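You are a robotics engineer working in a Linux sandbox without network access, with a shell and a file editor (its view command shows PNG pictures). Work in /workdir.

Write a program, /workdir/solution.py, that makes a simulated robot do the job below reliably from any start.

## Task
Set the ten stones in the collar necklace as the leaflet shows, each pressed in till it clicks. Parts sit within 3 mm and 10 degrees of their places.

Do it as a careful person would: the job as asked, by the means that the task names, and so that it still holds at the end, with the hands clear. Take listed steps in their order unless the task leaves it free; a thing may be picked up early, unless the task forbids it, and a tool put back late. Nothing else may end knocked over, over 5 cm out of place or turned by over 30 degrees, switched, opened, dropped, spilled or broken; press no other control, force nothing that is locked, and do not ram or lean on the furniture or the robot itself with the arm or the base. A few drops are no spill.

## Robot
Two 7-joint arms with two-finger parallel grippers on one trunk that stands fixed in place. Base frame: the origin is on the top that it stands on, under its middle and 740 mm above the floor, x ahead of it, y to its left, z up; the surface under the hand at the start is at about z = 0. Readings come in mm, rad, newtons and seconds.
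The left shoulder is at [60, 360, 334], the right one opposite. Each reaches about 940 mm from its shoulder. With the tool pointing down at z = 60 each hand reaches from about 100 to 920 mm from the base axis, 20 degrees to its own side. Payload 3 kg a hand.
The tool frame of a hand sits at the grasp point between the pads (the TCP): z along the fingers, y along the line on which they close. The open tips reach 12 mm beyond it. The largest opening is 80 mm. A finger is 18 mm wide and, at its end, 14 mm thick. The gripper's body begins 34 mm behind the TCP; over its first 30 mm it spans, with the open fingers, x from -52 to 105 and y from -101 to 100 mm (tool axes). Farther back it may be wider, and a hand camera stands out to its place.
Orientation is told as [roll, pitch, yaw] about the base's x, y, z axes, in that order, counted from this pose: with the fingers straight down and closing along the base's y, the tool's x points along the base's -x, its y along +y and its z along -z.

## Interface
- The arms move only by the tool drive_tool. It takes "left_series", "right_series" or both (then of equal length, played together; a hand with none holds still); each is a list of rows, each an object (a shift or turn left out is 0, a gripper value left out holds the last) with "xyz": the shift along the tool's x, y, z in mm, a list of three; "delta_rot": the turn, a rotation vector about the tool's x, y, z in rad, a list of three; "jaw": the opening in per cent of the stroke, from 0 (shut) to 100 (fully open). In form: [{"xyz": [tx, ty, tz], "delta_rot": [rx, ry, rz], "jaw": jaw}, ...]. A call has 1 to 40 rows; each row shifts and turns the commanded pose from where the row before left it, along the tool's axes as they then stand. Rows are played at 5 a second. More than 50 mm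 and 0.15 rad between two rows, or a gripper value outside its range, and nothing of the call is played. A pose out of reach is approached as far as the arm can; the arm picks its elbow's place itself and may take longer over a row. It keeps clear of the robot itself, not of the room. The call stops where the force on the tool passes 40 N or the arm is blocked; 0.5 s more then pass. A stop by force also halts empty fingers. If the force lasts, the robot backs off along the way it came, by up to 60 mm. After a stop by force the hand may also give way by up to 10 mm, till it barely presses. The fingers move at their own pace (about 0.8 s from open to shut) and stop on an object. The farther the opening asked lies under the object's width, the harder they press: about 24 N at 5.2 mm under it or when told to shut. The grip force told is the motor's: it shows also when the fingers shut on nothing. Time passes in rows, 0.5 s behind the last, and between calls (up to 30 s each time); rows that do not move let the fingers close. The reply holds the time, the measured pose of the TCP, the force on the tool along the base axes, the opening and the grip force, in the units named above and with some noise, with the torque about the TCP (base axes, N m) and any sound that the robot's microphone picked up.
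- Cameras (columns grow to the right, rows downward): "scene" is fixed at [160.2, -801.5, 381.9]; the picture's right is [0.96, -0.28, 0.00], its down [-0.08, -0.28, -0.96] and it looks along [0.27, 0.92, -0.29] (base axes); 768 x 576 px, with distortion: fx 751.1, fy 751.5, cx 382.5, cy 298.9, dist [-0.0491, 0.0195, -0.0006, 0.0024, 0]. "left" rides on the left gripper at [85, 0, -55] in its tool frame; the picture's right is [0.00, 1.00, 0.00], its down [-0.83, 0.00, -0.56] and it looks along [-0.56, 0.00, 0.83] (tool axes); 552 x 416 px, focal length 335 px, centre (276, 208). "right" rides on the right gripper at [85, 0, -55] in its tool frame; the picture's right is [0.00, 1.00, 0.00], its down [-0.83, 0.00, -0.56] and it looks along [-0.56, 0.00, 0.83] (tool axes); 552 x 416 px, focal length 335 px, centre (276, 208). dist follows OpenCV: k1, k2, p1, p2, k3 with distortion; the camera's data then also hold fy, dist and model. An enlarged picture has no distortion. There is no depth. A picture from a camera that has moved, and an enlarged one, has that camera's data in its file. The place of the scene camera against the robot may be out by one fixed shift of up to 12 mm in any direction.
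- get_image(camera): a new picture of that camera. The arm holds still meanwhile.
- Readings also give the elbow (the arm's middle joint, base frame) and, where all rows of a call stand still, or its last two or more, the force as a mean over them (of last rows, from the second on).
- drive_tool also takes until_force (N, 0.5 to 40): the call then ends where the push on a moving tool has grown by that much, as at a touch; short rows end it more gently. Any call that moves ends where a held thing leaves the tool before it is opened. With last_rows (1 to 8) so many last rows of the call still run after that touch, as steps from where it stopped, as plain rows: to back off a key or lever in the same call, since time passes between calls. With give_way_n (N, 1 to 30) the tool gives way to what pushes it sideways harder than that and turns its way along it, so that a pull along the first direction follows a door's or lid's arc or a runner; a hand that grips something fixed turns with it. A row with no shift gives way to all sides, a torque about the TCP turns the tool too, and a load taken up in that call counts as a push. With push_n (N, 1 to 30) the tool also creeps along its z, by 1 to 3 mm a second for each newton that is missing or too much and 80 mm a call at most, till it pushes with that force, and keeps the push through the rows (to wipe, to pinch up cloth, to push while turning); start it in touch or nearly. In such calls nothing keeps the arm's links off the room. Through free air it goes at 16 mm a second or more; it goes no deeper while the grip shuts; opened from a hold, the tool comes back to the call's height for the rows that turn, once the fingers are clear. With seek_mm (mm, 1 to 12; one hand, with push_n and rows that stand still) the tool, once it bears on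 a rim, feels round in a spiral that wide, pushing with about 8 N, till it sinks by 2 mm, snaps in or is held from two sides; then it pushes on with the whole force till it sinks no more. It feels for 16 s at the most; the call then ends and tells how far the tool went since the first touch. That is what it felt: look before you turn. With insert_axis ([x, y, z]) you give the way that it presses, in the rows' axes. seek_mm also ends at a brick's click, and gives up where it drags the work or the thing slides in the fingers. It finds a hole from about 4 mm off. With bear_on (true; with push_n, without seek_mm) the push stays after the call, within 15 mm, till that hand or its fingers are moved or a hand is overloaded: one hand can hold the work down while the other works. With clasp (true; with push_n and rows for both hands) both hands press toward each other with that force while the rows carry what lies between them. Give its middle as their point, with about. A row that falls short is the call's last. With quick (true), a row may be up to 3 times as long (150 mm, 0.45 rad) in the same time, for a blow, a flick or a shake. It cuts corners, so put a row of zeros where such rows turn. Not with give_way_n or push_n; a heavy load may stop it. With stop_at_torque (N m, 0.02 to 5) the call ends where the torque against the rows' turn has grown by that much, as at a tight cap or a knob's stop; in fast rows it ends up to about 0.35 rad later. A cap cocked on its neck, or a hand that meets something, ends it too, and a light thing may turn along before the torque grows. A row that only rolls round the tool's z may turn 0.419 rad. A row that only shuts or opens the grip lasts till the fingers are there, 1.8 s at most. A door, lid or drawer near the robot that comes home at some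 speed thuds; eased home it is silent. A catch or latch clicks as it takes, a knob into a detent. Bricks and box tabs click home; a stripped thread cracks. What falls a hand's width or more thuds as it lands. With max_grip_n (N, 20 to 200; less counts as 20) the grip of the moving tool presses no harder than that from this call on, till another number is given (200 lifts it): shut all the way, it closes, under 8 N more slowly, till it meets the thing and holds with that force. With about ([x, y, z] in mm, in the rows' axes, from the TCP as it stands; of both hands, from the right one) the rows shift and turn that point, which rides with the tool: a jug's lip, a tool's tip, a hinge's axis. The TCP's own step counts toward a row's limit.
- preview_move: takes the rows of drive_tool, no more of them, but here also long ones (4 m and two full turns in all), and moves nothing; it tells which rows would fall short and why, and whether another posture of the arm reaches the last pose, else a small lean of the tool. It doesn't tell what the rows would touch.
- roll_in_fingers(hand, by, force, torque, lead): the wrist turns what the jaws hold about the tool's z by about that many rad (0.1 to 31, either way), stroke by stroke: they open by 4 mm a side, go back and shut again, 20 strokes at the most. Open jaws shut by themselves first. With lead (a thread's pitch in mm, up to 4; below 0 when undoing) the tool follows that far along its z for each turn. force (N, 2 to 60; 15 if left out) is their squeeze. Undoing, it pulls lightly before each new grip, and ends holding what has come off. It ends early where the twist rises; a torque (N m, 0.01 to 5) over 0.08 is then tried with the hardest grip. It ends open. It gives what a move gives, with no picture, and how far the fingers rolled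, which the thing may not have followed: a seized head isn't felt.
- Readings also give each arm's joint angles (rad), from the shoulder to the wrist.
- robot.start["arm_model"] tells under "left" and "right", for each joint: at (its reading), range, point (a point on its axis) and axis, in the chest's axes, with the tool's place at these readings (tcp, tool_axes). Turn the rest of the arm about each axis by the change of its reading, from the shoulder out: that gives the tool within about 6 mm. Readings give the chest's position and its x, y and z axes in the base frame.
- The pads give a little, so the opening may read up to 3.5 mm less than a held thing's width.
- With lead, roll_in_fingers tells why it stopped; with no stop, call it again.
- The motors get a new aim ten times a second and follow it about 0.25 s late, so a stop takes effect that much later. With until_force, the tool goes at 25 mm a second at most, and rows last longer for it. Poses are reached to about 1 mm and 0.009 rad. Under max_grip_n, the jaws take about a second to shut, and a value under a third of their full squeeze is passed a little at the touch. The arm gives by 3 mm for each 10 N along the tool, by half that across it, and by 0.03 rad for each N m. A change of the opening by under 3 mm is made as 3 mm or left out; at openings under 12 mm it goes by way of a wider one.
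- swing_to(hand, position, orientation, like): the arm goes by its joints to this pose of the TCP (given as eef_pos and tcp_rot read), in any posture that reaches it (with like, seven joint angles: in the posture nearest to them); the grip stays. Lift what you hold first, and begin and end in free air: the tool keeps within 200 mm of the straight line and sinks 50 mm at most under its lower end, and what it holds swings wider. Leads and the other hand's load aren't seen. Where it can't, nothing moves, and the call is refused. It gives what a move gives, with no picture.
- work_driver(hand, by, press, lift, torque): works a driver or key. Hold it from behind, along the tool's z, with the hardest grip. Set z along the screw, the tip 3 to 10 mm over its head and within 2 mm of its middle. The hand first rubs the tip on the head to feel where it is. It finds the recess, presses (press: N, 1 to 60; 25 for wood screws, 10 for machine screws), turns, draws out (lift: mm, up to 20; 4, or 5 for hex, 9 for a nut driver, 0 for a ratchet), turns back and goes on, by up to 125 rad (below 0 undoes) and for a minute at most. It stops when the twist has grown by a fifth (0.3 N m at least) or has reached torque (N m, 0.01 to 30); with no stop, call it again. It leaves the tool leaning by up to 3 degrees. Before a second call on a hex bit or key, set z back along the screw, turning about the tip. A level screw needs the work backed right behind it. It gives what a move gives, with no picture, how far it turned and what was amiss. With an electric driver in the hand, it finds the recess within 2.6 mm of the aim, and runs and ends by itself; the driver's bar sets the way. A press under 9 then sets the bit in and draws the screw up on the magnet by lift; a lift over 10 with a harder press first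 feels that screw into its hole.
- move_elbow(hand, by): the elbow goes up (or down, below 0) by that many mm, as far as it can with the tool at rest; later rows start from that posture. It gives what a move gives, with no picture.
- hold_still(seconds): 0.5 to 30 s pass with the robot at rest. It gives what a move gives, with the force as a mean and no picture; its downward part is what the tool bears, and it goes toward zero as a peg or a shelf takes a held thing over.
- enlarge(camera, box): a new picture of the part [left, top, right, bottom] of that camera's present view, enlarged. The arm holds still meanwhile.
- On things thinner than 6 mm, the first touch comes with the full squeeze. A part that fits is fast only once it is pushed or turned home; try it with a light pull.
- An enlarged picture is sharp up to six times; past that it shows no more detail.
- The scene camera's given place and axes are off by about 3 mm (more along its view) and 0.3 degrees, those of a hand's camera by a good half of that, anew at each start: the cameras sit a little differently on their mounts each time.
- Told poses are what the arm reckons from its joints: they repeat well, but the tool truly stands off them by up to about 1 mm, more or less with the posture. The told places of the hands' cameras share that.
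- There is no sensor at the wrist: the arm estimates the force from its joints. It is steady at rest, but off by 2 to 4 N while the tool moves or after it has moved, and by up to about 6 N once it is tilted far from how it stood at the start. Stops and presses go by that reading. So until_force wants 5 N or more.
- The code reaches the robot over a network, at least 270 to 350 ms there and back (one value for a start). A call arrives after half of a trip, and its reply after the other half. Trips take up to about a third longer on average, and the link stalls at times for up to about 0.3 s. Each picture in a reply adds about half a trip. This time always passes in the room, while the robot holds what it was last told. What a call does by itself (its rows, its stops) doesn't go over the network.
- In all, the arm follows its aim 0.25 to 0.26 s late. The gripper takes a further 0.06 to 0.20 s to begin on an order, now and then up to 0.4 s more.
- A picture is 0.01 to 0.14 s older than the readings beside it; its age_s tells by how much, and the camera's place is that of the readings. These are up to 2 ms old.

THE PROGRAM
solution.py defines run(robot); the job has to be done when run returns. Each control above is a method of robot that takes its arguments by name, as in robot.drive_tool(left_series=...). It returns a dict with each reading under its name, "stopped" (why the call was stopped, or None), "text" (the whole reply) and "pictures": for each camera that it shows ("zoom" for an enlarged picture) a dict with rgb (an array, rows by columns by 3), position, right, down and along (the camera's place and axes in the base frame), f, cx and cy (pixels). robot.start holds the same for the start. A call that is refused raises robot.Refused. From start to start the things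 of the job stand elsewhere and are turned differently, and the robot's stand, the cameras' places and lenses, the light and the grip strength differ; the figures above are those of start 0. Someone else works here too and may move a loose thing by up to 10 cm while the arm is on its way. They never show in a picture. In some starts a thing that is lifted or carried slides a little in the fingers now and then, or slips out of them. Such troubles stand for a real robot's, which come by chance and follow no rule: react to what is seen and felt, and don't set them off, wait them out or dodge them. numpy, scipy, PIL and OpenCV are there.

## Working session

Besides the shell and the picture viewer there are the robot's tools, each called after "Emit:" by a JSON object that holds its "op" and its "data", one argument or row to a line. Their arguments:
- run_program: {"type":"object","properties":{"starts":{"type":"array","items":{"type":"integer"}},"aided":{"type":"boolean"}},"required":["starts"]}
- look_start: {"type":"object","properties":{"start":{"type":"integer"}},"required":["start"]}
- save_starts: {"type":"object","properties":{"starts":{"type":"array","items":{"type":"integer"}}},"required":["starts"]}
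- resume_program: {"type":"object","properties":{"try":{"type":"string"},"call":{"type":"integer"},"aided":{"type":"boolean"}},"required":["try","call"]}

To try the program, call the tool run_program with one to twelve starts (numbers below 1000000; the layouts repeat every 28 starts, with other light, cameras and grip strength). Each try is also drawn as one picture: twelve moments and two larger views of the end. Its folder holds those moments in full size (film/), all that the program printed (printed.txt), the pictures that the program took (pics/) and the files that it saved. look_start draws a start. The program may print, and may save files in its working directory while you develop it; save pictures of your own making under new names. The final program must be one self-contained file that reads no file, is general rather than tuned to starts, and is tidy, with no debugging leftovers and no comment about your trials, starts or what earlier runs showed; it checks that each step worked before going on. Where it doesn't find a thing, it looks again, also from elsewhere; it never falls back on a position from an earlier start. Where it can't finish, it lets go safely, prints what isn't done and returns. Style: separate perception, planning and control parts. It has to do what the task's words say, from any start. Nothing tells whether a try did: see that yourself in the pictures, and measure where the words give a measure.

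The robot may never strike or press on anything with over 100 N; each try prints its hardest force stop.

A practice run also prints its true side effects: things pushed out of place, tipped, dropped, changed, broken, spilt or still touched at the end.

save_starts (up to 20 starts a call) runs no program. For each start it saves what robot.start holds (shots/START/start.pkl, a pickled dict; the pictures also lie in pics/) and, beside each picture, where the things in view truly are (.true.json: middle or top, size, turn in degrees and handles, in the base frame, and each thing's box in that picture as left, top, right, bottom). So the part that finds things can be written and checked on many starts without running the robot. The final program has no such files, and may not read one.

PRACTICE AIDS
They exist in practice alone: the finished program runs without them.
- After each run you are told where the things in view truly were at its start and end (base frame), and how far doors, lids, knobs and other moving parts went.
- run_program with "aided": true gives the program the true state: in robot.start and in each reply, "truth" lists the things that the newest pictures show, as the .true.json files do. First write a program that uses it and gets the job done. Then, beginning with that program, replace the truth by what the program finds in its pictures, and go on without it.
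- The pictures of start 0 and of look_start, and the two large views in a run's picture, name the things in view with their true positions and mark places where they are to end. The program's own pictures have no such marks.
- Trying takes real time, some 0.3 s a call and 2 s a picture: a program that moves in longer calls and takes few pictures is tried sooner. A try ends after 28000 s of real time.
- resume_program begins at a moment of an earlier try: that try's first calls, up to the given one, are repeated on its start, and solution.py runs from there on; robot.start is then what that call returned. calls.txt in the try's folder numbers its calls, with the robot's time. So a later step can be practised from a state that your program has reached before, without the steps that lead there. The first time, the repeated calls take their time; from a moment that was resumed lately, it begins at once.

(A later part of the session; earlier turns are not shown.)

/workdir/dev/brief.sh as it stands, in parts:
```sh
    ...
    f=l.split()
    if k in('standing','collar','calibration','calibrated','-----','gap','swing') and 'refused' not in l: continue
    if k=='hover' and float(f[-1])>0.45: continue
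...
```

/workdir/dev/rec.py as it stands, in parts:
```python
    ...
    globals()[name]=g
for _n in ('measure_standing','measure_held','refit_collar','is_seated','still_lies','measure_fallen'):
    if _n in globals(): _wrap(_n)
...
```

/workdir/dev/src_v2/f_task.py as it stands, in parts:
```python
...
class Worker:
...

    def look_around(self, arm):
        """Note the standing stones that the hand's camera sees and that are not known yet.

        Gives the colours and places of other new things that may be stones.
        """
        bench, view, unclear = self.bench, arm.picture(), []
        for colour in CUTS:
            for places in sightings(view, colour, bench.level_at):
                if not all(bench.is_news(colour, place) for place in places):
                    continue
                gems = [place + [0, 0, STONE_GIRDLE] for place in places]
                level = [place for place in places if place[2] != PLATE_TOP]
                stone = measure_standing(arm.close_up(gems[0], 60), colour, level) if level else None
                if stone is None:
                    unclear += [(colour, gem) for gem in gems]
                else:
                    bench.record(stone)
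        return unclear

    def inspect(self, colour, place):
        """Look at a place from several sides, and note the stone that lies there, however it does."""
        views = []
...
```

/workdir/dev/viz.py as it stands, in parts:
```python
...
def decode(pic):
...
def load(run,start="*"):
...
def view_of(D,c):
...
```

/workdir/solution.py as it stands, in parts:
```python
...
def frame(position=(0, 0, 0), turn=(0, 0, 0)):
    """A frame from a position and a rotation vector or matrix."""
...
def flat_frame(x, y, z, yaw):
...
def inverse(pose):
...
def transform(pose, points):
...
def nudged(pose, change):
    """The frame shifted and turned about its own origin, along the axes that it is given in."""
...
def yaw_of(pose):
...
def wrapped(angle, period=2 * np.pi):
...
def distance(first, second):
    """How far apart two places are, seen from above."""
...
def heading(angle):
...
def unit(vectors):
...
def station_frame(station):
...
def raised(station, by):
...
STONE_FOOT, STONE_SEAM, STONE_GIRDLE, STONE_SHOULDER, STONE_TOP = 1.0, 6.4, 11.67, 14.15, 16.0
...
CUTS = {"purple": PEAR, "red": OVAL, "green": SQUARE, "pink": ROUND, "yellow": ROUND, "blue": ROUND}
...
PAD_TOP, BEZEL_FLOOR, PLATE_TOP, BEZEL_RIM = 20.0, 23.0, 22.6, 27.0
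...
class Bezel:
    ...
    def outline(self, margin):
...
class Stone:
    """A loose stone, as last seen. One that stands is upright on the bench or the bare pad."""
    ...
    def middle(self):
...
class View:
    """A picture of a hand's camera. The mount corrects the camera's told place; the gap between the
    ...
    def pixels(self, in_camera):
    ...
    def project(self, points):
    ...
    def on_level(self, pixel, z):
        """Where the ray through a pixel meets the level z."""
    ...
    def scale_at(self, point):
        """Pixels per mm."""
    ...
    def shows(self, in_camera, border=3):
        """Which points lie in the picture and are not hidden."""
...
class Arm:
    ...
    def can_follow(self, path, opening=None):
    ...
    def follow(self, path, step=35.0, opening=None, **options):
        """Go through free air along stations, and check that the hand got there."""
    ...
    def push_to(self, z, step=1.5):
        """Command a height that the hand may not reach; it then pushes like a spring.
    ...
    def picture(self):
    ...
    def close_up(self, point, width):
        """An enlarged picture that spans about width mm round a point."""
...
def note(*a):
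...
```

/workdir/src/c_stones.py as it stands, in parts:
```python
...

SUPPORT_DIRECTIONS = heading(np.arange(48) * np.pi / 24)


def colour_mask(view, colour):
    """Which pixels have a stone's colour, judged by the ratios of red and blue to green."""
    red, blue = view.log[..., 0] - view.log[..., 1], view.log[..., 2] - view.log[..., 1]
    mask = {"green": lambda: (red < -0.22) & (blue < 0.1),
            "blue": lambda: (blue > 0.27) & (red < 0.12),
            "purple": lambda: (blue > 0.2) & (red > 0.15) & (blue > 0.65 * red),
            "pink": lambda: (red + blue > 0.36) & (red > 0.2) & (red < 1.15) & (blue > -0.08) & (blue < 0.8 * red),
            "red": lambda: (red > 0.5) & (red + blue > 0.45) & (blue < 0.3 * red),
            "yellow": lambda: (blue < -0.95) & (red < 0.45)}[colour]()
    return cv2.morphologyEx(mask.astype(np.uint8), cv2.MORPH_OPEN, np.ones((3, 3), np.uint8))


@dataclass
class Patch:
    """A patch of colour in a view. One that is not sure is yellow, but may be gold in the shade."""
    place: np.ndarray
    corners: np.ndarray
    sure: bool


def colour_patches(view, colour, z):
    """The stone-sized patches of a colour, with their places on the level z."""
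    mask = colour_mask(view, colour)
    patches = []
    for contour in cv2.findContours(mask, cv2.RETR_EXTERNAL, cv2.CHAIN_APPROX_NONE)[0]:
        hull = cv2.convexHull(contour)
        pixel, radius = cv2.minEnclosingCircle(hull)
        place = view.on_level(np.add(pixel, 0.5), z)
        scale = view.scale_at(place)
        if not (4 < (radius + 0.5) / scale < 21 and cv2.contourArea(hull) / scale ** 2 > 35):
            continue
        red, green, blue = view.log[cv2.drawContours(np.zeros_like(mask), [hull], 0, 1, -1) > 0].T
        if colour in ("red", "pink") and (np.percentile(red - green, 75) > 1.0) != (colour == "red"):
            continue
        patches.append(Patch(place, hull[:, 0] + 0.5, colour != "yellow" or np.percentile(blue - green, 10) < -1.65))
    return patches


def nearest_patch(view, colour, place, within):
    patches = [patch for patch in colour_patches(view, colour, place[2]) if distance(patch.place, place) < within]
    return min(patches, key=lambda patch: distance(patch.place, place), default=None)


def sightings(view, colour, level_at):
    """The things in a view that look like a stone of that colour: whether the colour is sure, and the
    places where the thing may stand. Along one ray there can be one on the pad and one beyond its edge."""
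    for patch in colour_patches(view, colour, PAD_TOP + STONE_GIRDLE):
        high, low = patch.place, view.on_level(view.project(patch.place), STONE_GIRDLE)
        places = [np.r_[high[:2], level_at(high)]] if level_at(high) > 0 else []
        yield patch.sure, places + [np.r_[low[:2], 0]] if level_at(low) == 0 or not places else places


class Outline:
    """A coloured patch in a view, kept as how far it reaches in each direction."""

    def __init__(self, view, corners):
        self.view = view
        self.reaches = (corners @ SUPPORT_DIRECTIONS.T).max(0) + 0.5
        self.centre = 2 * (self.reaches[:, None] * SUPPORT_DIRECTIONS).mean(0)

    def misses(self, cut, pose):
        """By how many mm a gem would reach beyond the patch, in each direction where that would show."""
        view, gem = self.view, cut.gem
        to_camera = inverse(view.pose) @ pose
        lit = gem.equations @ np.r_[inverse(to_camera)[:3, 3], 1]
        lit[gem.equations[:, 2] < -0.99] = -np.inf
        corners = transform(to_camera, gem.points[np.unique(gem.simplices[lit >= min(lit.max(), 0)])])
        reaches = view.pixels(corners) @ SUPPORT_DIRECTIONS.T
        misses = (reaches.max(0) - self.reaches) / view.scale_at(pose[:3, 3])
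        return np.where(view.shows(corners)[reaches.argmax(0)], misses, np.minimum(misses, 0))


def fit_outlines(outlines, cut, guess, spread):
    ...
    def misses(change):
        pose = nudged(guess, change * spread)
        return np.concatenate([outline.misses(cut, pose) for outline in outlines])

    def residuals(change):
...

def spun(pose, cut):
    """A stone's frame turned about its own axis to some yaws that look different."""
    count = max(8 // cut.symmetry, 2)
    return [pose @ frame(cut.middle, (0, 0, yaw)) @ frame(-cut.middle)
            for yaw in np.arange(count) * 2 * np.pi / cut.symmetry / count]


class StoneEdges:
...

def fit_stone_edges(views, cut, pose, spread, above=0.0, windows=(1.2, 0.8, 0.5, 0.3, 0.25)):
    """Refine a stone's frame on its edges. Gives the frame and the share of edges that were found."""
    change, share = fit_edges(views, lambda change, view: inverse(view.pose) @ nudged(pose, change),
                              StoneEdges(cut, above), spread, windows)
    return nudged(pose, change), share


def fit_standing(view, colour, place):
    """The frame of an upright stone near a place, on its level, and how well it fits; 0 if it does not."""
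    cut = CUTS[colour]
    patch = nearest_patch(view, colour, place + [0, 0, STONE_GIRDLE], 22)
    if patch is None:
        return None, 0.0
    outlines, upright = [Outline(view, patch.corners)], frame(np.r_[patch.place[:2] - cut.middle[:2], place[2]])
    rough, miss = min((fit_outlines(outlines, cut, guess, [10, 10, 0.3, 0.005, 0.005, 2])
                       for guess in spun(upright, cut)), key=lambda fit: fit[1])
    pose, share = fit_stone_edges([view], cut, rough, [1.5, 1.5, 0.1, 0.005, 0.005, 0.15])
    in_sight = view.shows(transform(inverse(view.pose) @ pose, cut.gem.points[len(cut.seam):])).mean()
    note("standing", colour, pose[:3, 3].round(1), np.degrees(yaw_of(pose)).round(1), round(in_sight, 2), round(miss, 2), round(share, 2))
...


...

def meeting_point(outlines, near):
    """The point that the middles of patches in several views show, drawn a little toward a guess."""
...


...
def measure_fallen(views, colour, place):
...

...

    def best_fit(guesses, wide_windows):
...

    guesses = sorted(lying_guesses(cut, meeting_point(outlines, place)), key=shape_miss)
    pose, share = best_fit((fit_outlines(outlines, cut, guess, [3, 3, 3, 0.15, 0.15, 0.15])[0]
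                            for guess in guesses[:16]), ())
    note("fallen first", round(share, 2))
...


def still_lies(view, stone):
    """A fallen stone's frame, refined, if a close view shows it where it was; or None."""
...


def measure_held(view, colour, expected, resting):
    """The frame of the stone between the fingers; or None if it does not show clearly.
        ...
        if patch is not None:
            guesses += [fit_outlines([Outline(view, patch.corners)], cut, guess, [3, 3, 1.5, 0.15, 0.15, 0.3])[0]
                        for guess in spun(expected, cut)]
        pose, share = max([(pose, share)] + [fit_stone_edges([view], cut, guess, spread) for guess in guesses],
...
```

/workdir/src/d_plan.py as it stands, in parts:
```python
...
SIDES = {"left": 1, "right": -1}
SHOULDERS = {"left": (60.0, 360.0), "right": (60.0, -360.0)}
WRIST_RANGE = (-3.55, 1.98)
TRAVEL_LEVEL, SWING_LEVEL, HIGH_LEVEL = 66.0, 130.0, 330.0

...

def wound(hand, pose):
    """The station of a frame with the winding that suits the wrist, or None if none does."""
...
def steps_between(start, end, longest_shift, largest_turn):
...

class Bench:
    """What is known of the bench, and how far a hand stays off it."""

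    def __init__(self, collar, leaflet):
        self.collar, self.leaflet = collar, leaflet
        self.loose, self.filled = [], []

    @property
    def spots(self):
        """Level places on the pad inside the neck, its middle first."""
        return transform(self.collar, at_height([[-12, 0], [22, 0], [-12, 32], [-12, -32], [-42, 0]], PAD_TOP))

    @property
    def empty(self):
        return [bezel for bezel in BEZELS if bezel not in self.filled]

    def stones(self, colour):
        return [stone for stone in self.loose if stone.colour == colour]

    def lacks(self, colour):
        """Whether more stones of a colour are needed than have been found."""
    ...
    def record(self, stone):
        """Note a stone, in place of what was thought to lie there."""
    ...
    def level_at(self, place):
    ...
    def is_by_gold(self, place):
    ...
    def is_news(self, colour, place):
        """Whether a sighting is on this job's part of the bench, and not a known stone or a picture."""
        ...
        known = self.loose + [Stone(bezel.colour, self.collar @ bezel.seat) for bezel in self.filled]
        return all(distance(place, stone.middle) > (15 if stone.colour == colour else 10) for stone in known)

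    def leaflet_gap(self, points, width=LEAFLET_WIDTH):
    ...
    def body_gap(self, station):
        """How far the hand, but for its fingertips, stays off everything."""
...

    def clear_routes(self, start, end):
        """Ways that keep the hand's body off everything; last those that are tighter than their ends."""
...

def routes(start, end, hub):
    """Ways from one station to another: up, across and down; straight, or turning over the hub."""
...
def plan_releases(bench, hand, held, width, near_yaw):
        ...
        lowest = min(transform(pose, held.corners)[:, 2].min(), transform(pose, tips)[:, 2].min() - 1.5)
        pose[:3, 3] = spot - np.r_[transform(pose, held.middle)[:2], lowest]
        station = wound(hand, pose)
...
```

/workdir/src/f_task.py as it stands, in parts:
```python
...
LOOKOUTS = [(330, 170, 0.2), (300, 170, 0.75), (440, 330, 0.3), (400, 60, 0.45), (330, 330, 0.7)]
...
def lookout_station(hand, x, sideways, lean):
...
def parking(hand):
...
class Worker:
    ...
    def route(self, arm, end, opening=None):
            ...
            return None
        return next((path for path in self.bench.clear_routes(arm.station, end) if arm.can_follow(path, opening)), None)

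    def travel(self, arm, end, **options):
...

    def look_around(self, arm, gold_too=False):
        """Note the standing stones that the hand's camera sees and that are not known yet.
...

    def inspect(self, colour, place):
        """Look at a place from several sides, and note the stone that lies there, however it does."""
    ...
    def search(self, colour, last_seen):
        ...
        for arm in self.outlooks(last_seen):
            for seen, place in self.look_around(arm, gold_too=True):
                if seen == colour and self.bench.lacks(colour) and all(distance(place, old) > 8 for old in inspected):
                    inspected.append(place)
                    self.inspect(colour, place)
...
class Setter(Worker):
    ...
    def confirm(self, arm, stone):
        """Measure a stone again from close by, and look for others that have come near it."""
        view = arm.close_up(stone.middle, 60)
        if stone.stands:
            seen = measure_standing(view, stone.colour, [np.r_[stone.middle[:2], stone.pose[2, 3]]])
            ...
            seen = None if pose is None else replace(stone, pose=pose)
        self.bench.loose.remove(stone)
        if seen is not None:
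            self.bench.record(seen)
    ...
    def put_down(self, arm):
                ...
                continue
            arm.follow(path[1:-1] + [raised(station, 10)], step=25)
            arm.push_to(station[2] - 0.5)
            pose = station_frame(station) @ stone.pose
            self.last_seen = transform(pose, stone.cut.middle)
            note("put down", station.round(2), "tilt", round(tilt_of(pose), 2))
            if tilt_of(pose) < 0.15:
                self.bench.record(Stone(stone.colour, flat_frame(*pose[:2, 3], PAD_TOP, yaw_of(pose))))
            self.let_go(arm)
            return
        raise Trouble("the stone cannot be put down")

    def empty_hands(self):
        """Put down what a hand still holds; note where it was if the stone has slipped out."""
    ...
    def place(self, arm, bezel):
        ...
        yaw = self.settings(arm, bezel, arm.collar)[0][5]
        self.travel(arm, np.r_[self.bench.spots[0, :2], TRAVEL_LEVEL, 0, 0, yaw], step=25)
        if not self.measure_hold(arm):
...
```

View /tmp/a.png

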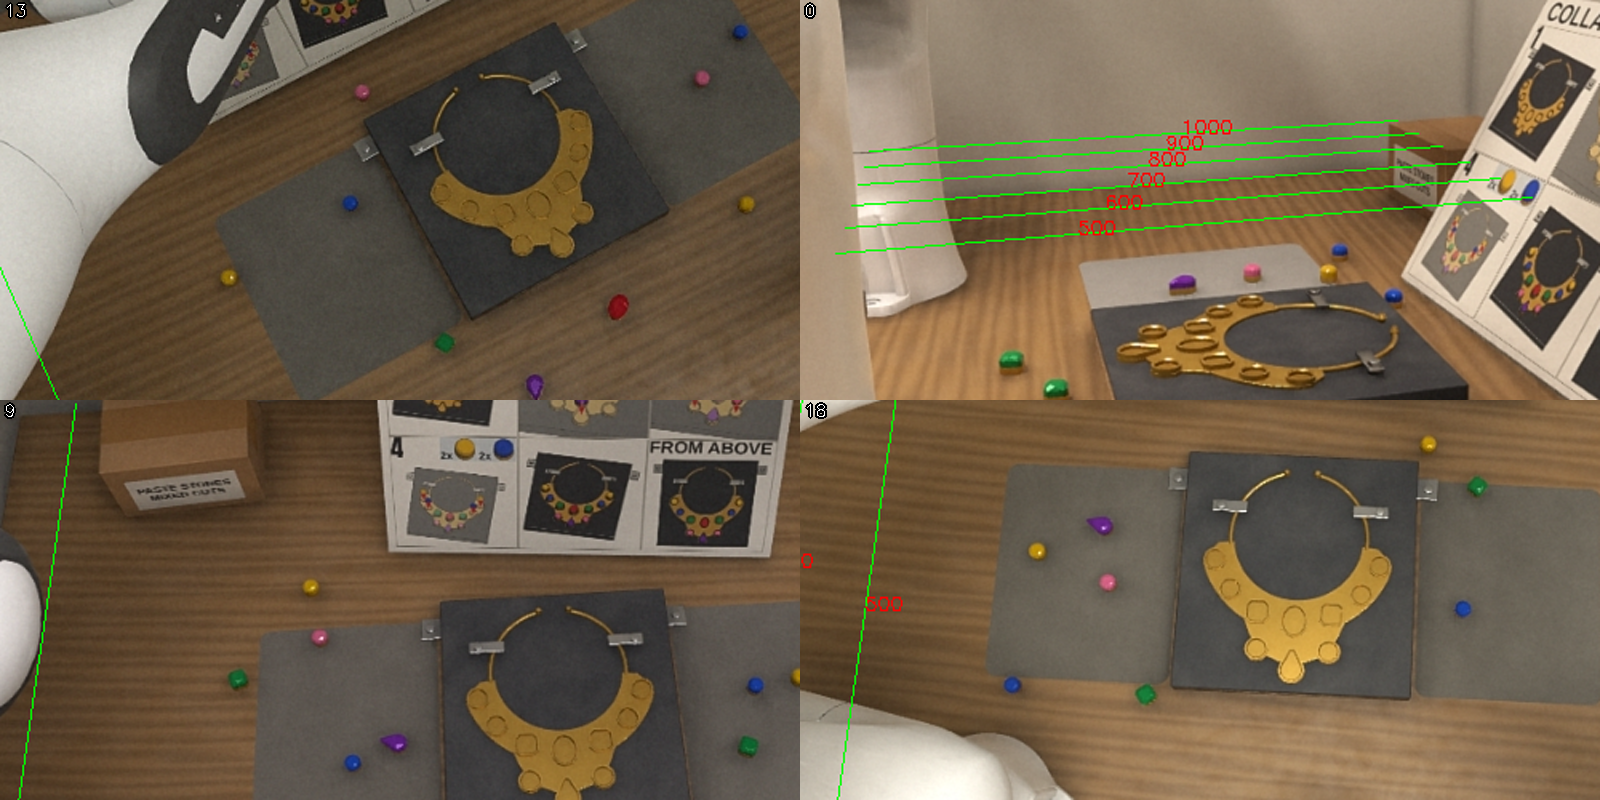

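```bash
cd /workdir && python3 - <<'EOF'
def sub(a,b,new):
    global s
    i=s.index(a);j=s.index(b,i);s=s[:i]+new+s[j:]
def rep(a,b):
    global s
    assert s.count(a)==1,(s.count(a),a)
    s=s.replace(a,b)

p='src/c_stones.py';s=open(p).read()
rep('''            "yellow": lambda: (blue < -0.95) & (red < 0.45)}[colour]()''','''            "yellow": lambda: (blue < -0.95) & (red < 0.45),
            "gold": lambda: (blue < -0.62) & (red < 0.6) & (red > 0)}[colour]()''')
sub('@dataclass\nclass Patch','class Outline','''@dataclass
class Patch:
    """A patch of colour: its place on some level, and the corners of its outline in the picture."""
    place: np.ndarray
    corners: np.ndarray


def colour_patches(view, colour, z, strict=False):
    """The stone-sized patches of a colour, with their places on the level z.

    Gold in the shade passes for yellow, unless the search is strict.
    """
    mask = colour_mask(view, colour)
    patches = []
    for contour in cv2.findContours(mask, cv2.RETR_EXTERNAL, cv2.CHAIN_APPROX_NONE)[0]:
        hull = cv2.convexHull(contour)
        pixel, radius = cv2.minEnclosingCircle(hull)
        place = view.on_level(np.add(pixel, 0.5), z)
        scale = view.scale_at(place)
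        if not (4 < (radius + 0.5) / scale < 21 and cv2.contourArea(hull) / scale ** 2 > 35):
            continue
        inside = cv2.drawContours(np.zeros_like(mask), [contour if colour == "red" else hull], 0, 1, -1)
        red, green, blue = view.log[inside > 0].T
        if colour in ("red", "pink") and (np.percentile(red - green, 75) > 1.0) != (colour == "red"):
            continue
        if colour == "yellow" and strict and np.percentile(blue - green, 10) > -1.65:
            continue
        patches.append(Patch(place, hull[:, 0] + 0.5))
    return patches


def nearest_patch(view, colour, place, within):
    patches = [patch for patch in colour_patches(view, colour, place[2]) if distance(patch.place, place) < within]
    return min(patches, key=lambda patch: distance(patch.place, place), default=None)


def sightings(view, colour, level_at):
    """The things in a view that look like a stone of that colour, each as a list of the places where
    it may stand: along one ray there can be one on the pad and one beyond its edge."""
    for patch in colour_patches(view, colour, PAD_TOP + STONE_GIRDLE, strict=True):
        high, low = patch.place, view.on_level(view.project(patch.place), STONE_GIRDLE)
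        places = [np.r_[high[:2], level_at(high)]] if level_at(high) > 0 else []
        yield places + [np.r_[low[:2], 0]] if level_at(low) == 0 or not places else places


''')
sub('    def misses(self, cut, pose)','def spun','''    def misses(self, hull, pose):
        """By how many mm a shape would reach beyond the patch, in each direction where that would show."""
        view = self.view
        to_camera = inverse(view.pose) @ pose
        lit = hull.equations @ np.r_[inverse(to_camera)[:3, 3], 1]
        lit[hull.equations[:, 2] < -0.99] = -np.inf
        corners = transform(to_camera, hull.points[np.unique(hull.simplices[lit >= min(lit.max(), 0)])])
        reaches = view.pixels(corners) @ SUPPORT_DIRECTIONS.T
        misses = (reaches.max(0) - self.reaches) / view.scale_at(pose[:3, 3])
        return np.where(view.shows(corners)[reaches.argmax(0)], misses, np.minimum(misses, 0))


def coloured_parts(colour):
    """What a stone's patch can show: its gem; of a yellow one also the gem with its foot."""
    return [CUTS[colour].gem] + [CUTS[colour].body] * (colour == "yellow")


def fit_outlines(outlines, hull, guess, spread):
    """Fit the coloured part of a stone to outlines. Gives its frame and the mean miss in mm."""
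    spread = np.asarray(spread, float)

    def misses(change):
        pose = nudged(guess, change * spread)
        return np.concatenate([outline.misses(hull, pose) for outline in outlines])

    def residuals(change):
        miss = misses(change) / 0.3
        return np.r_[miss / (1 + miss ** 2) ** 0.25, change]

    change = least_squares(residuals, np.zeros(6), method="lm", max_nfev=150).x
    return nudged(guess, change * spread), np.abs(misses(change)).mean()


''')
sub('def fit_standing','def meeting_point','''def standing_fits(view, colour, place):
    """Frames that an upright stone near a place may have, on its level, and how well each of them fits."""
    cut = CUTS[colour]
    patch = nearest_patch(view, colour, place + [0, 0, STONE_GIRDLE], 22)
    if patch is None:
        return
    outlines, upright = [Outline(view, patch.corners)], frame(np.r_[patch.place[:2] - cut.middle[:2], place[2]])
    for hull in coloured_parts(colour):
        rough, miss = min((fit_outlines(outlines, hull, guess, [10, 10, 0.3, 0.005, 0.005, 2])
                           for guess in spun(upright, cut)), key=lambda fit: fit[1])
        for wide_windows in (), (2.7, 2):
            pose, share = fit_stone_edges([view], cut, rough, [1.5, 1.5, 0.1, 0.005, 0.005, 0.15],
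                                          windows=wide_windows + FINE_WINDOWS)
            in_sight = view.shows(transform(inverse(view.pose) @ pose, cut.gem.points[len(cut.seam):])).mean()
            note("standing", colour, pose[:3, 3].round(1), np.degrees(yaw_of(pose)).round(1), round(in_sight, 2), round(miss, 2), round(share, 2))
            if in_sight > 0.7 and (share > 0.55 and miss < 1.2 or share > 0.4 and miss < 0.25):
                yield flat_frame(*pose[:2, 3], place[2], yaw_of(pose)), share
                break


def measure_standing(view, colour, places):
    """The stone of that colour that stands upright at about one of some places; or None."""
    fits = [fit for place in places for fit in standing_fits(view, colour, place)]
    return Stone(colour, max(fits, key=lambda fit: fit[1])[0]) if fits else None


''')
rep('above=0.0, windows=(1.2, 0.8, 0.5, 0.3, 0.25)):','above=0.0, windows=FINE_WINDOWS):')
rep('''SUPPORT_DIRECTIONS = heading(np.arange(48) * np.pi / 24)
''','''SUPPORT_DIRECTIONS = heading(np.arange(48) * np.pi / 24)
FINE_WINDOWS = (1.2, 0.8, 0.5, 0.3, 0.25)
''')
rep('outline.misses(cut, pose) for outline in outlines])\n        shifts','outline.misses(cut.gem, pose) for outline in outlines])\n        shifts')
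rep('''    pose, share = best_fit((fit_outlines(outlines, cut, guess, [3, 3, 3, 0.15, 0.15, 0.15])[0]
                            for guess in guesses[:16]), ())''','''    pose, share = best_fit((fit_outlines(outlines, hull, guess, [3, 3, 3, 0.15, 0.15, 0.15])[0]
                            for guess, hull in product(guesses[:16], coloured_parts(colour))), ())''')
rep('''[Outline(view, patch.corners)], cut, guess, [3, 3, 1.5, 0.15, 0.15, 0.3])[0]
                        for guess in spun(expected, cut)]''','''[Outline(view, patch.corners)], hull, guess, [3, 3, 1.5, 0.15, 0.15, 0.3])[0]
                        for guess, hull in product(spun(expected, cut), coloured_parts(colour))]''')
open(p,'w').write(s)

p='src/d_plan.py';s=open(p).read()
rep('''def wound(hand, pose):''','''def elbow_swing(hand, station):
    """About how far the elbow stands out sideways beyond its shoulder, where no camera sees it."""
    wrist = transform(station_frame(station), [0, 0, -WRIST_BEHIND_TOOL]) - [*SHOULDERS[hand], SHOULDER_HEIGHT]
    reach, rise = np.hypot(*wrist[:2]) - WRIST_OFFSET, wrist[2]
    span = np.hypot(reach, rise)
    bend = np.arccos(np.clip((UPPER_ARM ** 2 + span ** 2 - FOREARM ** 2) / (2 * UPPER_ARM * span), -1, 1))
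    return SIDES[hand] * unit(wrist[:2])[1] * UPPER_ARM * np.cos(np.arctan2(rise, reach) + bend)


def wound(hand, pose):''')
rep('''WRIST_RANGE = (-3.55, 1.98)
''','''SHOULDER_HEIGHT, UPPER_ARM, FOREARM, WRIST_OFFSET, WRIST_BEHIND_TOOL = 334.0, 327.0, 393.0, 88.0, 207.0
WRIST_RANGE, ELBOW_ROOM = (-3.55, 1.98), 55.0
''')
sub('    def clear_routes','def routes','''    def clear_routes(self, hand, start, end):
        """Ways that keep the hand's body off everything and its elbow in; last those that are tight."""
        first, last, tight = self.body_gap(start), self.body_gap(end), []
        for path in routes(start, end, self.neck - [60, 0, 0]):
            stations = [station for before, after in zip(path, path[1:])
                        for station in steps_between(before, after, 25, 0.15)]
            gap = min(self.body_gap(station) for station in stations)
            swing = max(elbow_swing(hand, station) for station in stations)
            if gap > min(first - 0.5, last - 0.5, 8) and last > 2 and swing < ELBOW_ROOM:
                yield path
            elif gap > min(first - 0.5, 2) and swing < max(elbow_swing(hand, start), ELBOW_ROOM) + 15:
                tight.append(path)
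        yield from tight


''')
sub('''        self.loose, self.filled = [], []''','''    @property
    def empty''','''        self.loose, self.filled = [], []
        self.spots = list(NECK_SPOTS)

    @property
    def neck(self):
        return self.spot_place(NECK_SPOTS[0])

    def spot_place(self, spot):
        return transform(self.collar, [*spot, PAD_TOP])

    def shun(self, place):
        """Use the spot at a place last from now on."""
        self.spots.sort(key=lambda spot: distance(self.spot_place(spot), place) < 20)

''')
rep('''class Bench:
''','''# Level places on the pad inside the neck, in the collar's frame; its middle first.
NECK_SPOTS = [(-12, 0), (22, 0), (-12, 32), (-12, -32), (-42, 0)]


class Bench:
''')
rep("pose[:3, 3] = spot - np.r_","pose[:3, 3] = bench.spot_place(spot) - np.r_")
open(p,'w').write(s)

p='src/f_task.py';s=open(p).read()
rep('''        return next((path for path in self.bench.clear_routes(arm.station, end) if arm.can_follow(path, opening)), None)
''','''        paths = self.bench.clear_routes(arm.hand, arm.station, end)
        return next((path for path in paths if arm.can_follow(path, opening)), None)
''')
sub('    def look_around','    def inspect','''    def look_around(self, arm):
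        """Note the standing stones that the hand's camera sees and that are not known yet.

        Gives the colours and places of other new things that may be stones; as gold those away from
        the collar that may be the foot of a stone that lies on its head.
        """
        bench, view, unclear = self.bench, arm.picture(), []
        for colour in [*CUTS, "gold"]:
            for places in sightings(view, colour, bench.level_at):
                if not all(bench.is_news(colour, place) for place in places):
                    continue
                gems = [place + [0, 0, STONE_GIRDLE] for place in places]
                level = [place for place in places if place[2] != PLATE_TOP and colour in CUTS]
                stone = measure_standing(arm.close_up(gems[0], 60), colour, level) if level else None
                if stone is not None:
                    bench.record(stone)
                elif colour in CUTS or not bench.is_by_gold(places[0]):
                    unclear += [(colour, gem) for gem in gems]
        return unclear

''')
rep('''            for seen, place in self.look_around(arm, gold_too=True):
                if seen == colour and self.bench.lacks(colour) and all(distance(place, old) > 8 for old in inspected):
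''','''            for place in (place for seen, place in self.look_around(arm) if seen in (colour, "gold")):
                if self.bench.lacks(colour) and all(distance(place, old) > 8 for old in inspected):
''')
rep('''            arm.follow(path[1:-1] + [raised(station, 10)], step=25)
            arm.push_to(station[2] - 0.5)
            pose = station_frame(station) @ stone.pose
            self.last_seen = transform(pose, stone.cut.middle)
''','''            pose = station_frame(station) @ stone.pose
            arm.follow(path[1:-1], step=25)
            self.last_seen = transform(pose, stone.cut.middle)
            try:
                arm.follow([raised(station, 4)], step=5, until_force=12)
            except Trouble:
                self.bench.shun(self.last_seen)
                raise
            arm.push_to(station[2] - 0.5)
''')
rep("np.r_[self.bench.spots[0, :2], TRAVEL_LEVEL","np.r_[self.bench.neck[:2], TRAVEL_LEVEL")
open(p,'w').write(s)
EOF
sh dev/build.sh; cat > dev/o13.py <<'EOF'
from viz import *
from solution import *
import time,glob
S.note=lambda *a: None
for h in SIDES:
    print(h,[round(max(elbow_swing(h,s) for s in steps_between(parking(h),lookout_station(h,*l),20,.1))) for l in LOOKOUTS])
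# standing: old v new; gold candidates
ch=0;n=0;G=[]
for f in sorted(glob.glob('/workdir/runs/0[12]*/log.pkl')):
    if int(f[14:17])<16: continue
    D=pickle.load(open(f,'rb'))
    for c in D['calls']:
        if c['fn']!='measure_standing' or 'collar' not in c: continue
        col,pl=c['args']
        if col not in('yellow','red') and c['out'] is not None: continue
        out=S.measure_standing(view_of(D,c),col,pl if isinstance(pl,list) else [pl]);n+=1
        if (out is None)!=(c['out'] is None) or out is not None and distance(out.pose[:3,3],c['out'][:3,3])>0.5:
            print(f[14:25],D['log'][c['pic']]['n'],col,None if c['out'] is None else c['out'][:3,3].round(1),None if out is None else out.pose[:3,3].round(1))
print(n)
EOF
cd dev; time python3 o13.py
```

```text
left [52, 11, 1, 6, 3]
right [52, 11, 1, 6, 3]
016_start14 251 yellow [ 369.2 -189.6    0. ] [ 369.5 -189.1    0. ]
016_start15 268 yellow None [132.4 -44.9   0. ]
016_start15 270 yellow None [132.2 -43.9   0. ]
016_start15 284 yellow [132. -45.   0.] [132.6 -44.4   0. ]
016_start18 251 yellow [457.9 -71.3   0. ] [458.9 -71.3   0. ]
017_start6/ 80 yellow None [221.4 158.3   0. ]
017_start8/ 234 yellow [341.3 223.6   0. ] [341.7 223.1   0. ]
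018_start13 226 yellow None [ 200.5 -240.2    0. ]
018_start13 317 yellow None [ 200.4 -240.4    0. ]
020_start13 90 yellow None [401.2 282.2   0. ]
020_start13 104 yellow [401.  284.6   0. ] [401.8 284.3   0. ]
020_start13 428 yellow None [ 197.6 -240.9    0. ]
020_start16 93 yellow None [223.6 235.8   0. ]
020_start16 98 yellow None [223.7 235.9   0. ]
020_start16 103 yellow None [223.4 235.8   0. ]
020_start16 105 yellow None [223.3 235.9   0. ]
020_start16 111 yellow None [224.  235.9   0. ]
020_start16 113 yellow None [224. 236.   0.]
020_start16 119 yellow None [223.7 236.3   0. ]
020_start16 121 yellow None [223.7 236.3   0. ]
020_start16 127 yellow None [223.5 236.7   0. ]
020_start16 129 yellow None [223.5 236.7   0. ]
020_start16 139 yellow None [223.4 236.2   0. ]
020_start16 141 yellow None [223.4 236.2   0. ]
020_start16 147 yellow None [223.6 236.4   0. ]
020_start16 149 yellow None [223.6 236.4   0. ]
020_start16 157 yellow None [223.5 235.8   0. ]
020_start16 159 yellow None [223.8 236.7   0. ]
020_start16 165 yellow None [223.4 235.5   0. ]
020_start16 167 yellow None [223.7 236.3   0. ]
256
real	0m35.625s
user	0m35.128s
sys	0m0.640s
```

```bash
cd /workdir && python3 - <<'EOF'
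def sub(a,b,new):
    global s
    i=s.index(a);j=s.index(b,i);s=s[:i]+new+s[j:]
p='src/f_task.py';s=open(p).read()
sub('''        view = arm.close_up(stone.middle, 60)
        if stone.stands:''','''        self.bench.loose.remove(stone)
        if seen is not None:''','''        seen = measure_again(arm.close_up(stone.middle, 60), stone)
''')
open(p,'w').write(s)
p='src/c_stones.py';s=open(p).read()
sub('def still_lies','def measure_held','''def measure_again(view, stone):
    """A known stone as a close view shows it, with about the same bearing; or None if it is gone."""
    seen = measure_standing(view, stone.colour, [np.r_[stone.middle[:2], stone.pose[2, 3]]]) if stone.stands else None
    if seen is not None:
        turn = wrapped(seen.bearing - stone.bearing, 2 * np.pi / stone.cut.symmetry)
        return replace(stone, pose=flat_frame(*seen.pose[:3, 3], stone.bearing + turn))
    sway = 0.005 if stone.stands else 0.03
    pose, share = fit_stone_edges([view], stone.cut, stone.pose, [1.5, 1.5, 0.2, sway, sway, 0.05])
    note("still lies", (pose - stone.pose)[:3, 3].round(1), round(share, 2))
    return replace(stone, pose=pose) if share > 0.35 else None


''')
open(p,'w').write(s)
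EOF
sed -i "s/'still_lies',//" dev/rec.py
sh dev/build.sh; cat > dev/o14.py <<'EOF'
from viz import *
from solution import *
D=load(20,16)
for c in D['calls']:
    if c['fn']=='measure_standing' and D['log'][c['pic']]['n']==85:
        v=view_of(D,c)
        for d in (0,2,-2): s=measure_again(v,Stone('yellow',flat_frame(223.5+d,236+d,0,.07)));print(s and s.pose[:3,3])
# gold candidates in ordinary outlooks
S.note=lambda *a:None
for run,st in ((20,16),(18,16),(20,13),(17,0),(17,2),(17,10),(16,5)):
    D=load(run,st);col=[c['collar'] for c in D['calls'] if c.get('collar') is not None][0]
    lf=[l for l in open(f'/workdir/runs/{run:03d}_start{st}/printed.txt') if ' leaflet ' in l][0].split('leaflet')[1].replace('[','').replace(']','').split()
    b=Bench(col,flat_frame(float(lf[0]),float(lf[1]),0,np.radians(float(lf[2]))))
    out=[];nv=0
    for l in D['log']:
        if l['who'][-1]!='picture' or 'look_around' not in l['who'] or 'confirm' in l['who']: continue
        v=View(decode(l['pic']),np.eye(4),80,col);nv+=1
        known=[p for c in CUTS for ps in sightings(v,c,b.level_at) for p in ps]
        for ps in sightings(v,'gold',b.level_at):
            if all(b.is_news('gold',p) for p in ps) and not b.is_by_gold(ps[0]) and all(distance(p,k)>10 for p in ps for k in known): out.append((l['n'],*ps[0][:2].round().astype(int).tolist()))
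    print(run,st,nv,len(out),out[:24])
EOF
cd dev; python3 o14.py
```

```text
[  0     0] standing yellow [223.  228.7   0.6] 9.1 1.0 0.69 0.44
[  0     0] standing yellow [222.1 224.4   0.6] 8.7 1.0 0.69 0.4
[  0     0] standing yellow [224.6 240.3  -1.2] 24.1 1.0 0.33 0.51
[  0     0] standing yellow [224.6 240.3  -1.2] 23.9 1.0 0.33 0.51
[  0     0] still lies [0.3 0.6 0.5] 0.92
[223.796 236.574   0.458]
[  0     0] standing yellow [223.  228.7   0.6] 9.1 1.0 0.69 0.44
[  0     0] standing yellow [222.1 224.4   0.6] 8.7 1.0 0.69 0.4
[  0     0] standing yellow [224.6 240.3  -1.2] 24.1 1.0 0.33 0.51
[  0     0] standing yellow [224.6 240.3  -1.2] 23.9 1.0 0.33 0.51
[  0     0] still lies [-1.7 -1.3  0.4] 0.9
[223.824 236.678   0.42 ]
[  0     0] standing yellow [223.  228.7   0.6] 9.1 1.0 0.69 0.44
[  0     0] standing yellow [222.1 224.4   0.6] 8.7 1.0 0.69 0.4
[  0     0] standing yellow [224.6 240.3  -1.2] 24.1 1.0 0.33 0.51
[  0     0] standing yellow [224.6 240.3  -1.2] 23.9 1.0 0.33 0.51
[  0     0] still lies [0.2 1.8 0. ] 0.3
None
20 16 62 69 [(89, 176, 92), (134, 176, 92), (162, 176, 92), (170, 176, 92), (245, 499, -163), (269, 499, -163), (294, 501, -163), (294, 414, 60), (310, 501, -165), (332, 499, -164), (379, 500, -162), (408, 498, -164), (408, 383, 62), (412, 384, 62), (412, 203, 159), (414, 206, -47), (414, 182, 95), (414, 387, 71), (414, 210, 174), (417, 184, 86), (417, 236, -46), (417, 385, 62), (423, 384, 62), (428, 384, 64)]
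18 16 238 155 [(107, 499, -163), (107, 193, -48), (189, 498, -163), (235, 191, -48), (237, 175, 78), (237, 62, -14), (237, 204, -60), (239, 506, -160), (239, 56, -10), (239, 200, -48), (239, 178, 94), (241, 59, -11), (241, 177, 86), (241, 202, -56), (253, 193, -49), (258, 176, 77), (258, 60, -14), (258, 203, -61), (260, 56, -9), (260, 505, -159), (260, 200, -46), (260, 178, 94), (262, 59, -12), (262, 178, 87)]
20 13 29 31 [(98, 506, 78), (145, 528, -305), (181, 529, -305), (181, 421, -39), (209, 527, -305), (237, 527, -304), (279, 524, -307), (279, 219, 108), (327, 526, -304), (373, 528, -305), (408, 528, -305), (408, 485, 55), (408, 421, -38), (412, 419, -42), (441, 528, -304), (441, 431, -34), (471, 528, -305), (518, 529, -305), (545, 527, -304), (578, 527, -305), (578, 482, 55), (578, 385, -36), (580, 511, 52), (580, 382, -39)]
17 0 5 2 [(95, 485, 298), (240, 485, 297)]
17 2 4 0 []
17 10 4 1 [(90, 224, 122)]
16 5 3 1 [(78, 286, -179)]
```

```bash
cd /workdir && python3 - <<'EOF'
def sub(a,b,new):
    global s
    i=s.index(a);j=s.index(b,i);s=s[:i]+new+s[j:]
def rep(a,b):
    global s
    assert s.count(a)==1,(s.count(a),a)
    s=s.replace(a,b)
p='src/c_stones.py';s=open(p).read()
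sub('def measure_again','def measure_held','''def measure_again(view, stone):
    """A known stone as a close view shows it, with about the same bearing; or None if it is gone."""
    if not stone.stands:
        pose, share = fit_stone_edges([view], stone.cut, stone.pose, [1.5, 1.5, 0.2, 0.03, 0.03, 0.05])
        note("still lies", (pose - stone.pose)[:3, 3].round(1), round(share, 2))
        return replace(stone, pose=pose) if share > 0.3 else None
    level = stone.pose[2, 3]
    fits = [fit_stone_edges([view], stone.cut, stone.pose, STANDING_SPREAD, windows=(2,) + FINE_WINDOWS),
            *standing_fits(view, stone.colour, np.r_[stone.middle[:2], level])]
    pose, share = max(fits, key=lambda fit: fit[1])
    note("again", stone.colour, (pose - stone.pose)[:3, 3].round(1), np.round([fit[1] for fit in fits], 2))
    turn = wrapped(yaw_of(pose) - stone.bearing, 2 * np.pi / stone.cut.symmetry)
    return replace(stone, pose=flat_frame(*pose[:2, 3], level, stone.bearing + turn)) if share > 0.4 else None


''')
rep('''rough, [1.5, 1.5, 0.1, 0.005, 0.005, 0.15],
                                          windows=wide_windows''','''rough, STANDING_SPREAD, windows=wide_windows''')
rep('''FINE_WINDOWS = (1.2, 0.8, 0.5, 0.3, 0.25)
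''','''FINE_WINDOWS = (1.2, 0.8, 0.5, 0.3, 0.25)
STANDING_SPREAD = (1.5, 1.5, 0.1, 0.005, 0.005, 0.15)
''')
open(p,'w').write(s)
p='src/d_plan.py';s=open(p).read()
rep('''        return all(distance(place, stone.middle) > (15 if stone.colour == colour else 10) for stone in known)
''','''        return all(distance(place, stone.middle) > {"gold": 28, stone.colour: 15}.get(colour, 10) for stone in known)
''')
open(p,'w').write(s)
EOF
sed -i "s/if k in('standing',/if k=='again' and max(map(float,l.split('[')[-1].strip(' ]').split()))>0.62: continue\n    if k in('standing',/" dev/brief.sh
sh dev/build.sh
```

```text
(no output)
```

Emit:
{"op": "run_program", "data": {
  "starts": [13,16,17,19,20,21,22,23,25,26,27]
}}

```text
start 13: the program ran to its end; ended at 502 s after 383 calls; force stops 0; side effects: none; picture: runs/021_start13/film.png
truly, at the start (base frame, mm): oval stone middle [173.0, -61.0, 8.0], turned -142.0 degrees; pear stone middle [142.0, 56.0, 8.0], turned 65.0 degrees; square stone middle [228.0, 116.0, 8.0], turned -154.0 degrees; round stone middle [377.0, -338.0, 8.0], turned 103.0 degrees; round stone middle [400.0, 284.0, 8.0], turned -31.0 degrees; round stone middle [350.0, -271.0, 8.0], turned 103.0 degrees; square stone middle [540.0, -320.0, 8.0], turned -122.0 degrees; round stone middle [410.0, 134.0, 8.0], turned 136.0 degrees; round stone middle [203.0, -238.0, 8.0], turned -14.0 degrees; round stone middle [517.0, 66.0, 8.0], turned -115.0 degrees; leaflet middle [667.0, 39.0, 133.0], turned -90.0 degrees; sealed paste carton middle [690.0, 360.0, 45.0], turned -86.0 degrees
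truly, at the end (base frame, mm): oval stone middle [307.0, -40.0, 31.0], turned 89.0 degrees; pear stone middle [261.0, -40.0, 31.0], turned -90.0 degrees; square stone middle [315.0, -3.0, 31.0], turned 180.0 degrees; round stone middle [337.0, -106.0, 31.0], turned 60.0 degrees; round stone middle [368.0, 44.0, 31.0], turned -30.0 degrees; round stone middle [277.0, -76.0, 31.0], turned 90.0 degrees; square stone middle [315.0, -77.0, 31.0], turned -180.0 degrees; round stone middle [337.0, 26.0, 31.0], turned -120.0 degrees; round stone middle [368.0, -124.0, 31.0], turned 60.0 degrees; round stone middle [277.0, -4.0, 31.0], turned -179.0 degrees; sealed paste carton middle [690.0, 360.0, 45.0], turned -86.0 degrees
###################################################################################################################################################################################################################################################################################################################################################################################################################################################################################################################################################################################################################################################################################################################################################################################################################################################################################################################################################################################################################################################################################################################################################################################################################################################################################################################################################################################################################################################################################################################################################################################################################################################################################################################################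################################################################################################################################################################################################################################################################################################################################################################################################################################################################################################################################################################################################################################################################################################################################################################################################################################################ real 621 cpu 12

start 16: the program ran to its end; ended at 459 s after 382 calls; force stops 0; side effects: none; picture: runs/021_start16/film.png
truly, at the start (base frame, mm): oval stone middle [409.0, -249.0, 8.0], turned 151.0 degrees; pear stone middle [514.0, 68.0, 8.0], turned 119.0 degrees; square stone middle [169.0, 88.0, 8.0], turned 126.0 degrees; round stone middle [394.0, -146.0, 8.0], turned 122.0 degrees; round stone middle [225.0, 236.0, 8.0], turned -176.0 degrees; round stone middle [515.0, -177.0, 8.0], turned 104.0 degrees; square stone middle [195.0, -60.0, 8.0], turned -99.0 degrees; round stone middle [237.0, 338.0, 8.0], turned 19.0 degrees; round stone middle [342.0, -134.0, 8.0], turned -27.0 degrees; round stone middle [198.0, 173.0, 8.0], turned 64.0 degrees; leaflet middle [651.0, 136.0, 133.0], turned -88.0 degrees; sealed paste carton middle [690.0, 460.0, 45.0], turned -86.0 degrees
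truly, at the end (base frame, mm): oval stone middle [307.0, 60.0, 31.0], turned 90.0 degrees; pear stone middle [261.0, 60.0, 31.0], turned -90.0 degrees; square stone middle [315.0, 97.0, 31.0], turned 90.0 degrees; round stone middle [337.0, -6.0, 31.0], turned 91.0 degrees; round stone middle [368.0, 144.0, 31.0], turned 120.0 degrees; round stone middle [277.0, 24.0, 31.0], turned 120.0 degrees; square stone middle [315.0, 23.0, 31.0], turned -89.0 degrees; round stone middle [337.0, 126.0, 31.0], turned -89.0 degrees; round stone middle [368.0, -24.0, 31.0], turned -60.0 degrees; round stone middle [277.0, 96.0, 31.0], turned 0.0 degrees; leaflet middle [651.0, 136.0, 133.0], turned -88.0 degrees; sealed paste carton middle [690.0, 460.0, 45.0], turned -86.0 degrees
################################################################################################################################################################################################################################################################################################################################################################################################################################################################################################################################################################################################################################################################################################################################################################################################################################################################################################################################################################################################################################################################################################################################################################################################################################################################################################################################################################################################################################################################################################################################################################################################################################################################################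################################################################################################################################################################################################################################################################################################################################################################################################################################################################################################################################################################################################################################################################################################################################################################################################################################################################################################### real 607 cpu 11

start 17: the program ran to its end; ended at 526 s after 436 calls; force stops 0; side effects: none; picture: runs/021_start17/film.png
truly, at the start (base frame, mm): oval stone middle [430.0, -341.0, 8.0], turned -25.0 degrees; square stone middle [275.0, 128.0, 8.0], turned -58.0 degrees; round stone middle [447.0, -251.0, 8.0], turned 27.0 degrees; round stone middle [182.0, 32.0, 8.0], turned -70.0 degrees; round stone middle [493.0, -210.0, 8.0], turned 151.0 degrees; square stone middle [356.0, -273.0, 8.0], turned 139.0 degrees; round stone middle [503.0, 62.0, 8.0], turned 98.0 degrees; round stone middle [505.0, 8.0, 8.0], turned 150.0 degrees; round stone middle [500.0, 125.0, 8.0], turned 128.0 degrees; leaflet middle [646.0, -108.0, 133.0], turned -91.0 degrees; sealed paste carton middle [690.0, 360.0, 45.0], turned -86.0 degrees; end loop middle [425.0, -656.0, 16.0], turned -90.0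 degrees; flat bead middle [300.0, -620.0, 5.0], turned 90.0 degrees; faceted bead middle [355.0, -650.0, 8.0], turned 90.0 degrees
truly, at the end (base frame, mm): oval stone middle [307.0, -40.0, 31.0], turned -90.0 degrees; pear stone middle [262.0, -40.0, 31.0], turned -90.0 degrees; square stone middle [315.0, -3.0, 31.0], turned -90.0 degrees; round stone middle [337.0, -106.0, 31.0], turned 0.0 degrees; round stone middle [368.0, -124.0, 31.0], turned -30.0 degrees; round stone middle [277.0, -76.0, 31.0], turned 179.0 degrees; square stone middle [315.0, -77.0, 31.0], turned -179.0 degrees; round stone middle [337.0, 27.0, 31.0], turned 120.0 degrees; round stone middle [368.0, 44.0, 31.0], turned 120.0 degrees; round stone middle [277.0, -4.0, 31.0], turned 120.0 degrees; leaflet middle [646.0, -108.0, 133.0], turned -91.0 degrees
#########################################################################################################################################################################################################################################################################################################################################################################################################################################################################################################################################################################################################################################################################################################################################################################################################################################################################################################################################################################################################################################################################################################################################################################################################################################################################################################################################################################################################################################################################################################################################################################################################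########################################################################################################################################################################################################################################################################################################################################################################################################################################################################################################################################################################################################################################################################################################################################################################################################################################################################################################################################################################## real 626 cpu 12

start 19: the program ran to its end; ended at 477 s after 379 calls; force stops 0; side effects: none; picture: runs/021_start19/film.png
truly, at the start (base frame, mm): oval stone middle [215.0, -164.0, 8.0], turned 173.0 degrees; pear stone middle [392.0, 208.0, 8.0], turned 164.0 degrees; square stone middle [315.0, 319.0, 8.0], turned -137.0 degrees; round stone middle [309.0, -149.0, 8.0], turned 53.0 degrees; round stone middle [332.0, 176.0, 8.0], turned 36.0 degrees; round stone middle [209.0, -224.0, 8.0], turned -1.0 degrees; square stone middle [441.0, -258.0, 8.0], turned -8.0 degrees; round stone middle [201.0, 128.0, 8.0], turned -14.0 degrees; round stone middle [489.0, -275.0, 8.0], turned -84.0 degrees; round stone middle [518.0, 77.0, 8.0], turned -27.0 degrees; leaflet middle [658.0, 21.0, 133.0], turned -92.0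 degrees; sealed paste carton middle [690.0, 410.0, 45.0], turned -86.0 degrees
truly, at the end (base frame, mm): oval stone middle [307.0, 10.0, 31.0], turned -90.0 degrees; pear stone middle [261.0, 10.0, 31.0], turned -90.0 degrees; square stone middle [315.0, 47.0, 31.0], turned -180.0 degrees; round stone middle [337.0, -56.0, 31.0], turned -29.0 degrees; round stone middle [368.0, 94.0, 31.0], turned 60.0 degrees; round stone middle [277.0, -26.0, 31.0], turned 60.0 degrees; square stone middle [315.0, -27.0, 31.0], turned -90.0 degrees; round stone middle [337.0, 77.0, 31.0], turned -90.0 degrees; round stone middle [368.0, -74.0, 31.0], turned -59.0 degrees; round stone middle [277.0, 46.0, 31.0], turned -60.0 degrees; sealed paste carton middle [690.0, 410.0, 45.0], turned -86.0 degrees
#######################################################################################################################################################################################################################################################################################################################################################################################################################################################################################################################################################################################################################################################################################################################################################################################################################################################################################################################################################################################################################################################################################################################################################################################################################################################################################################################################################################################################################################################################################################################################################################################################################################################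############################################################################################################################################################################################################################################################################################################################################################################################################################################################################################################################################################################################################################################################################################################################################################################################################################################################################################################################ real 552 cpu 12

start 20: the program ran to its end; ended at 472 s after 391 calls; force stops 0; side effects: none; picture: runs/021_start20/film.png
truly, at the start (base frame, mm): oval stone middle [319.0, -182.0, 8.0], turned -49.0 degrees; pear stone middle [396.0, 158.0, 8.0], turned -172.0 degrees; square stone middle [272.0, 191.0, 8.0], turned -157.0 degrees; round stone middle [301.0, 302.0, 8.0], turned -78.0 degrees; round stone middle [517.0, -105.0, 8.0], turned 130.0 degrees; square stone middle [408.0, -334.0, 8.0], turned 174.0 degrees; round stone middle [278.0, 136.0, 8.0], turned 43.0 degrees; round stone middle [304.0, -302.0, 8.0], turned 74.0 degrees; round stone middle [519.0, 125.0, 8.0], turned 77.0 degrees; leaflet middle [659.0, -96.0, 133.0], turned -92.0 degrees; sealed paste carton middle [690.0, 360.0, 45.0], turned -86.0 degrees
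truly, at the end (base frame, mm): oval stone middle [307.0, -40.0, 31.0], turned -90.0 degrees; pear stone middle [261.0, -40.0, 31.0], turned -90.0 degrees; round stone middle [337.0, -106.0, 31.0], turned 60.0 degrees; round stone middle [277.0, -4.0, 31.0], turned 150.0 degrees; square stone middle [315.0, -77.0, 31.0], turned -89.0 degrees; round stone middle [368.0, -124.0, 31.0], turned 150.0 degrees; round stone middle [277.0, -76.0, 31.0], turned 60.0 degrees; sealed paste carton middle [690.0, 360.0, 45.0], turned -86.0 degrees
###############################################################################################################################################################################################################################################################################################################################################################################################################################################################################################################################################################################################################################################################################################################################################################################################################################################################################################################################################################################################################################################################################################################################################################################################################################################################################################################################################################################################################################################################################################################################################################################################################################################################################################################################################################################################################################################################################################################################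#################################################################################################################################################################################################################################################################################################################################################################################################################################################################################################################################################################################################################################################### real 618 cpu 12

start 21: the program ran to its end; ended at 598 s after 453 calls; force stops 1, the hardest at 40 N; side effects: none; picture: runs/021_start21/film.png
truly, at the start (base frame, mm): oval stone middle [428.0, -192.0, 8.0], turned 136.0 degrees; pear stone middle [154.0, 249.0, 8.0], turned 86.0 degrees; square stone middle [362.0, 214.0, 8.0], turned -21.0 degrees; round stone middle [327.0, -123.0, 8.0], turned -179.0 degrees; round stone middle [424.0, 237.0, 8.0], turned 98.0 degrees; round stone middle [253.0, -131.0, 8.0], turned -5.0 degrees; square stone middle [323.0, -177.0, 8.0], turned -52.0 degrees; round stone middle [243.0, 218.0, 8.0], turned -165.0 degrees; round stone middle [203.0, -215.0, 8.0], turned -134.0 degrees; round stone middle [363.0, 273.0, 8.0], turned 46.0 degrees; sealed paste carton middle [690.0, 460.0, 45.0], turned -86.0 degrees; leaflet middle [652.0, -16.0, 133.0], turned -86.0 degrees
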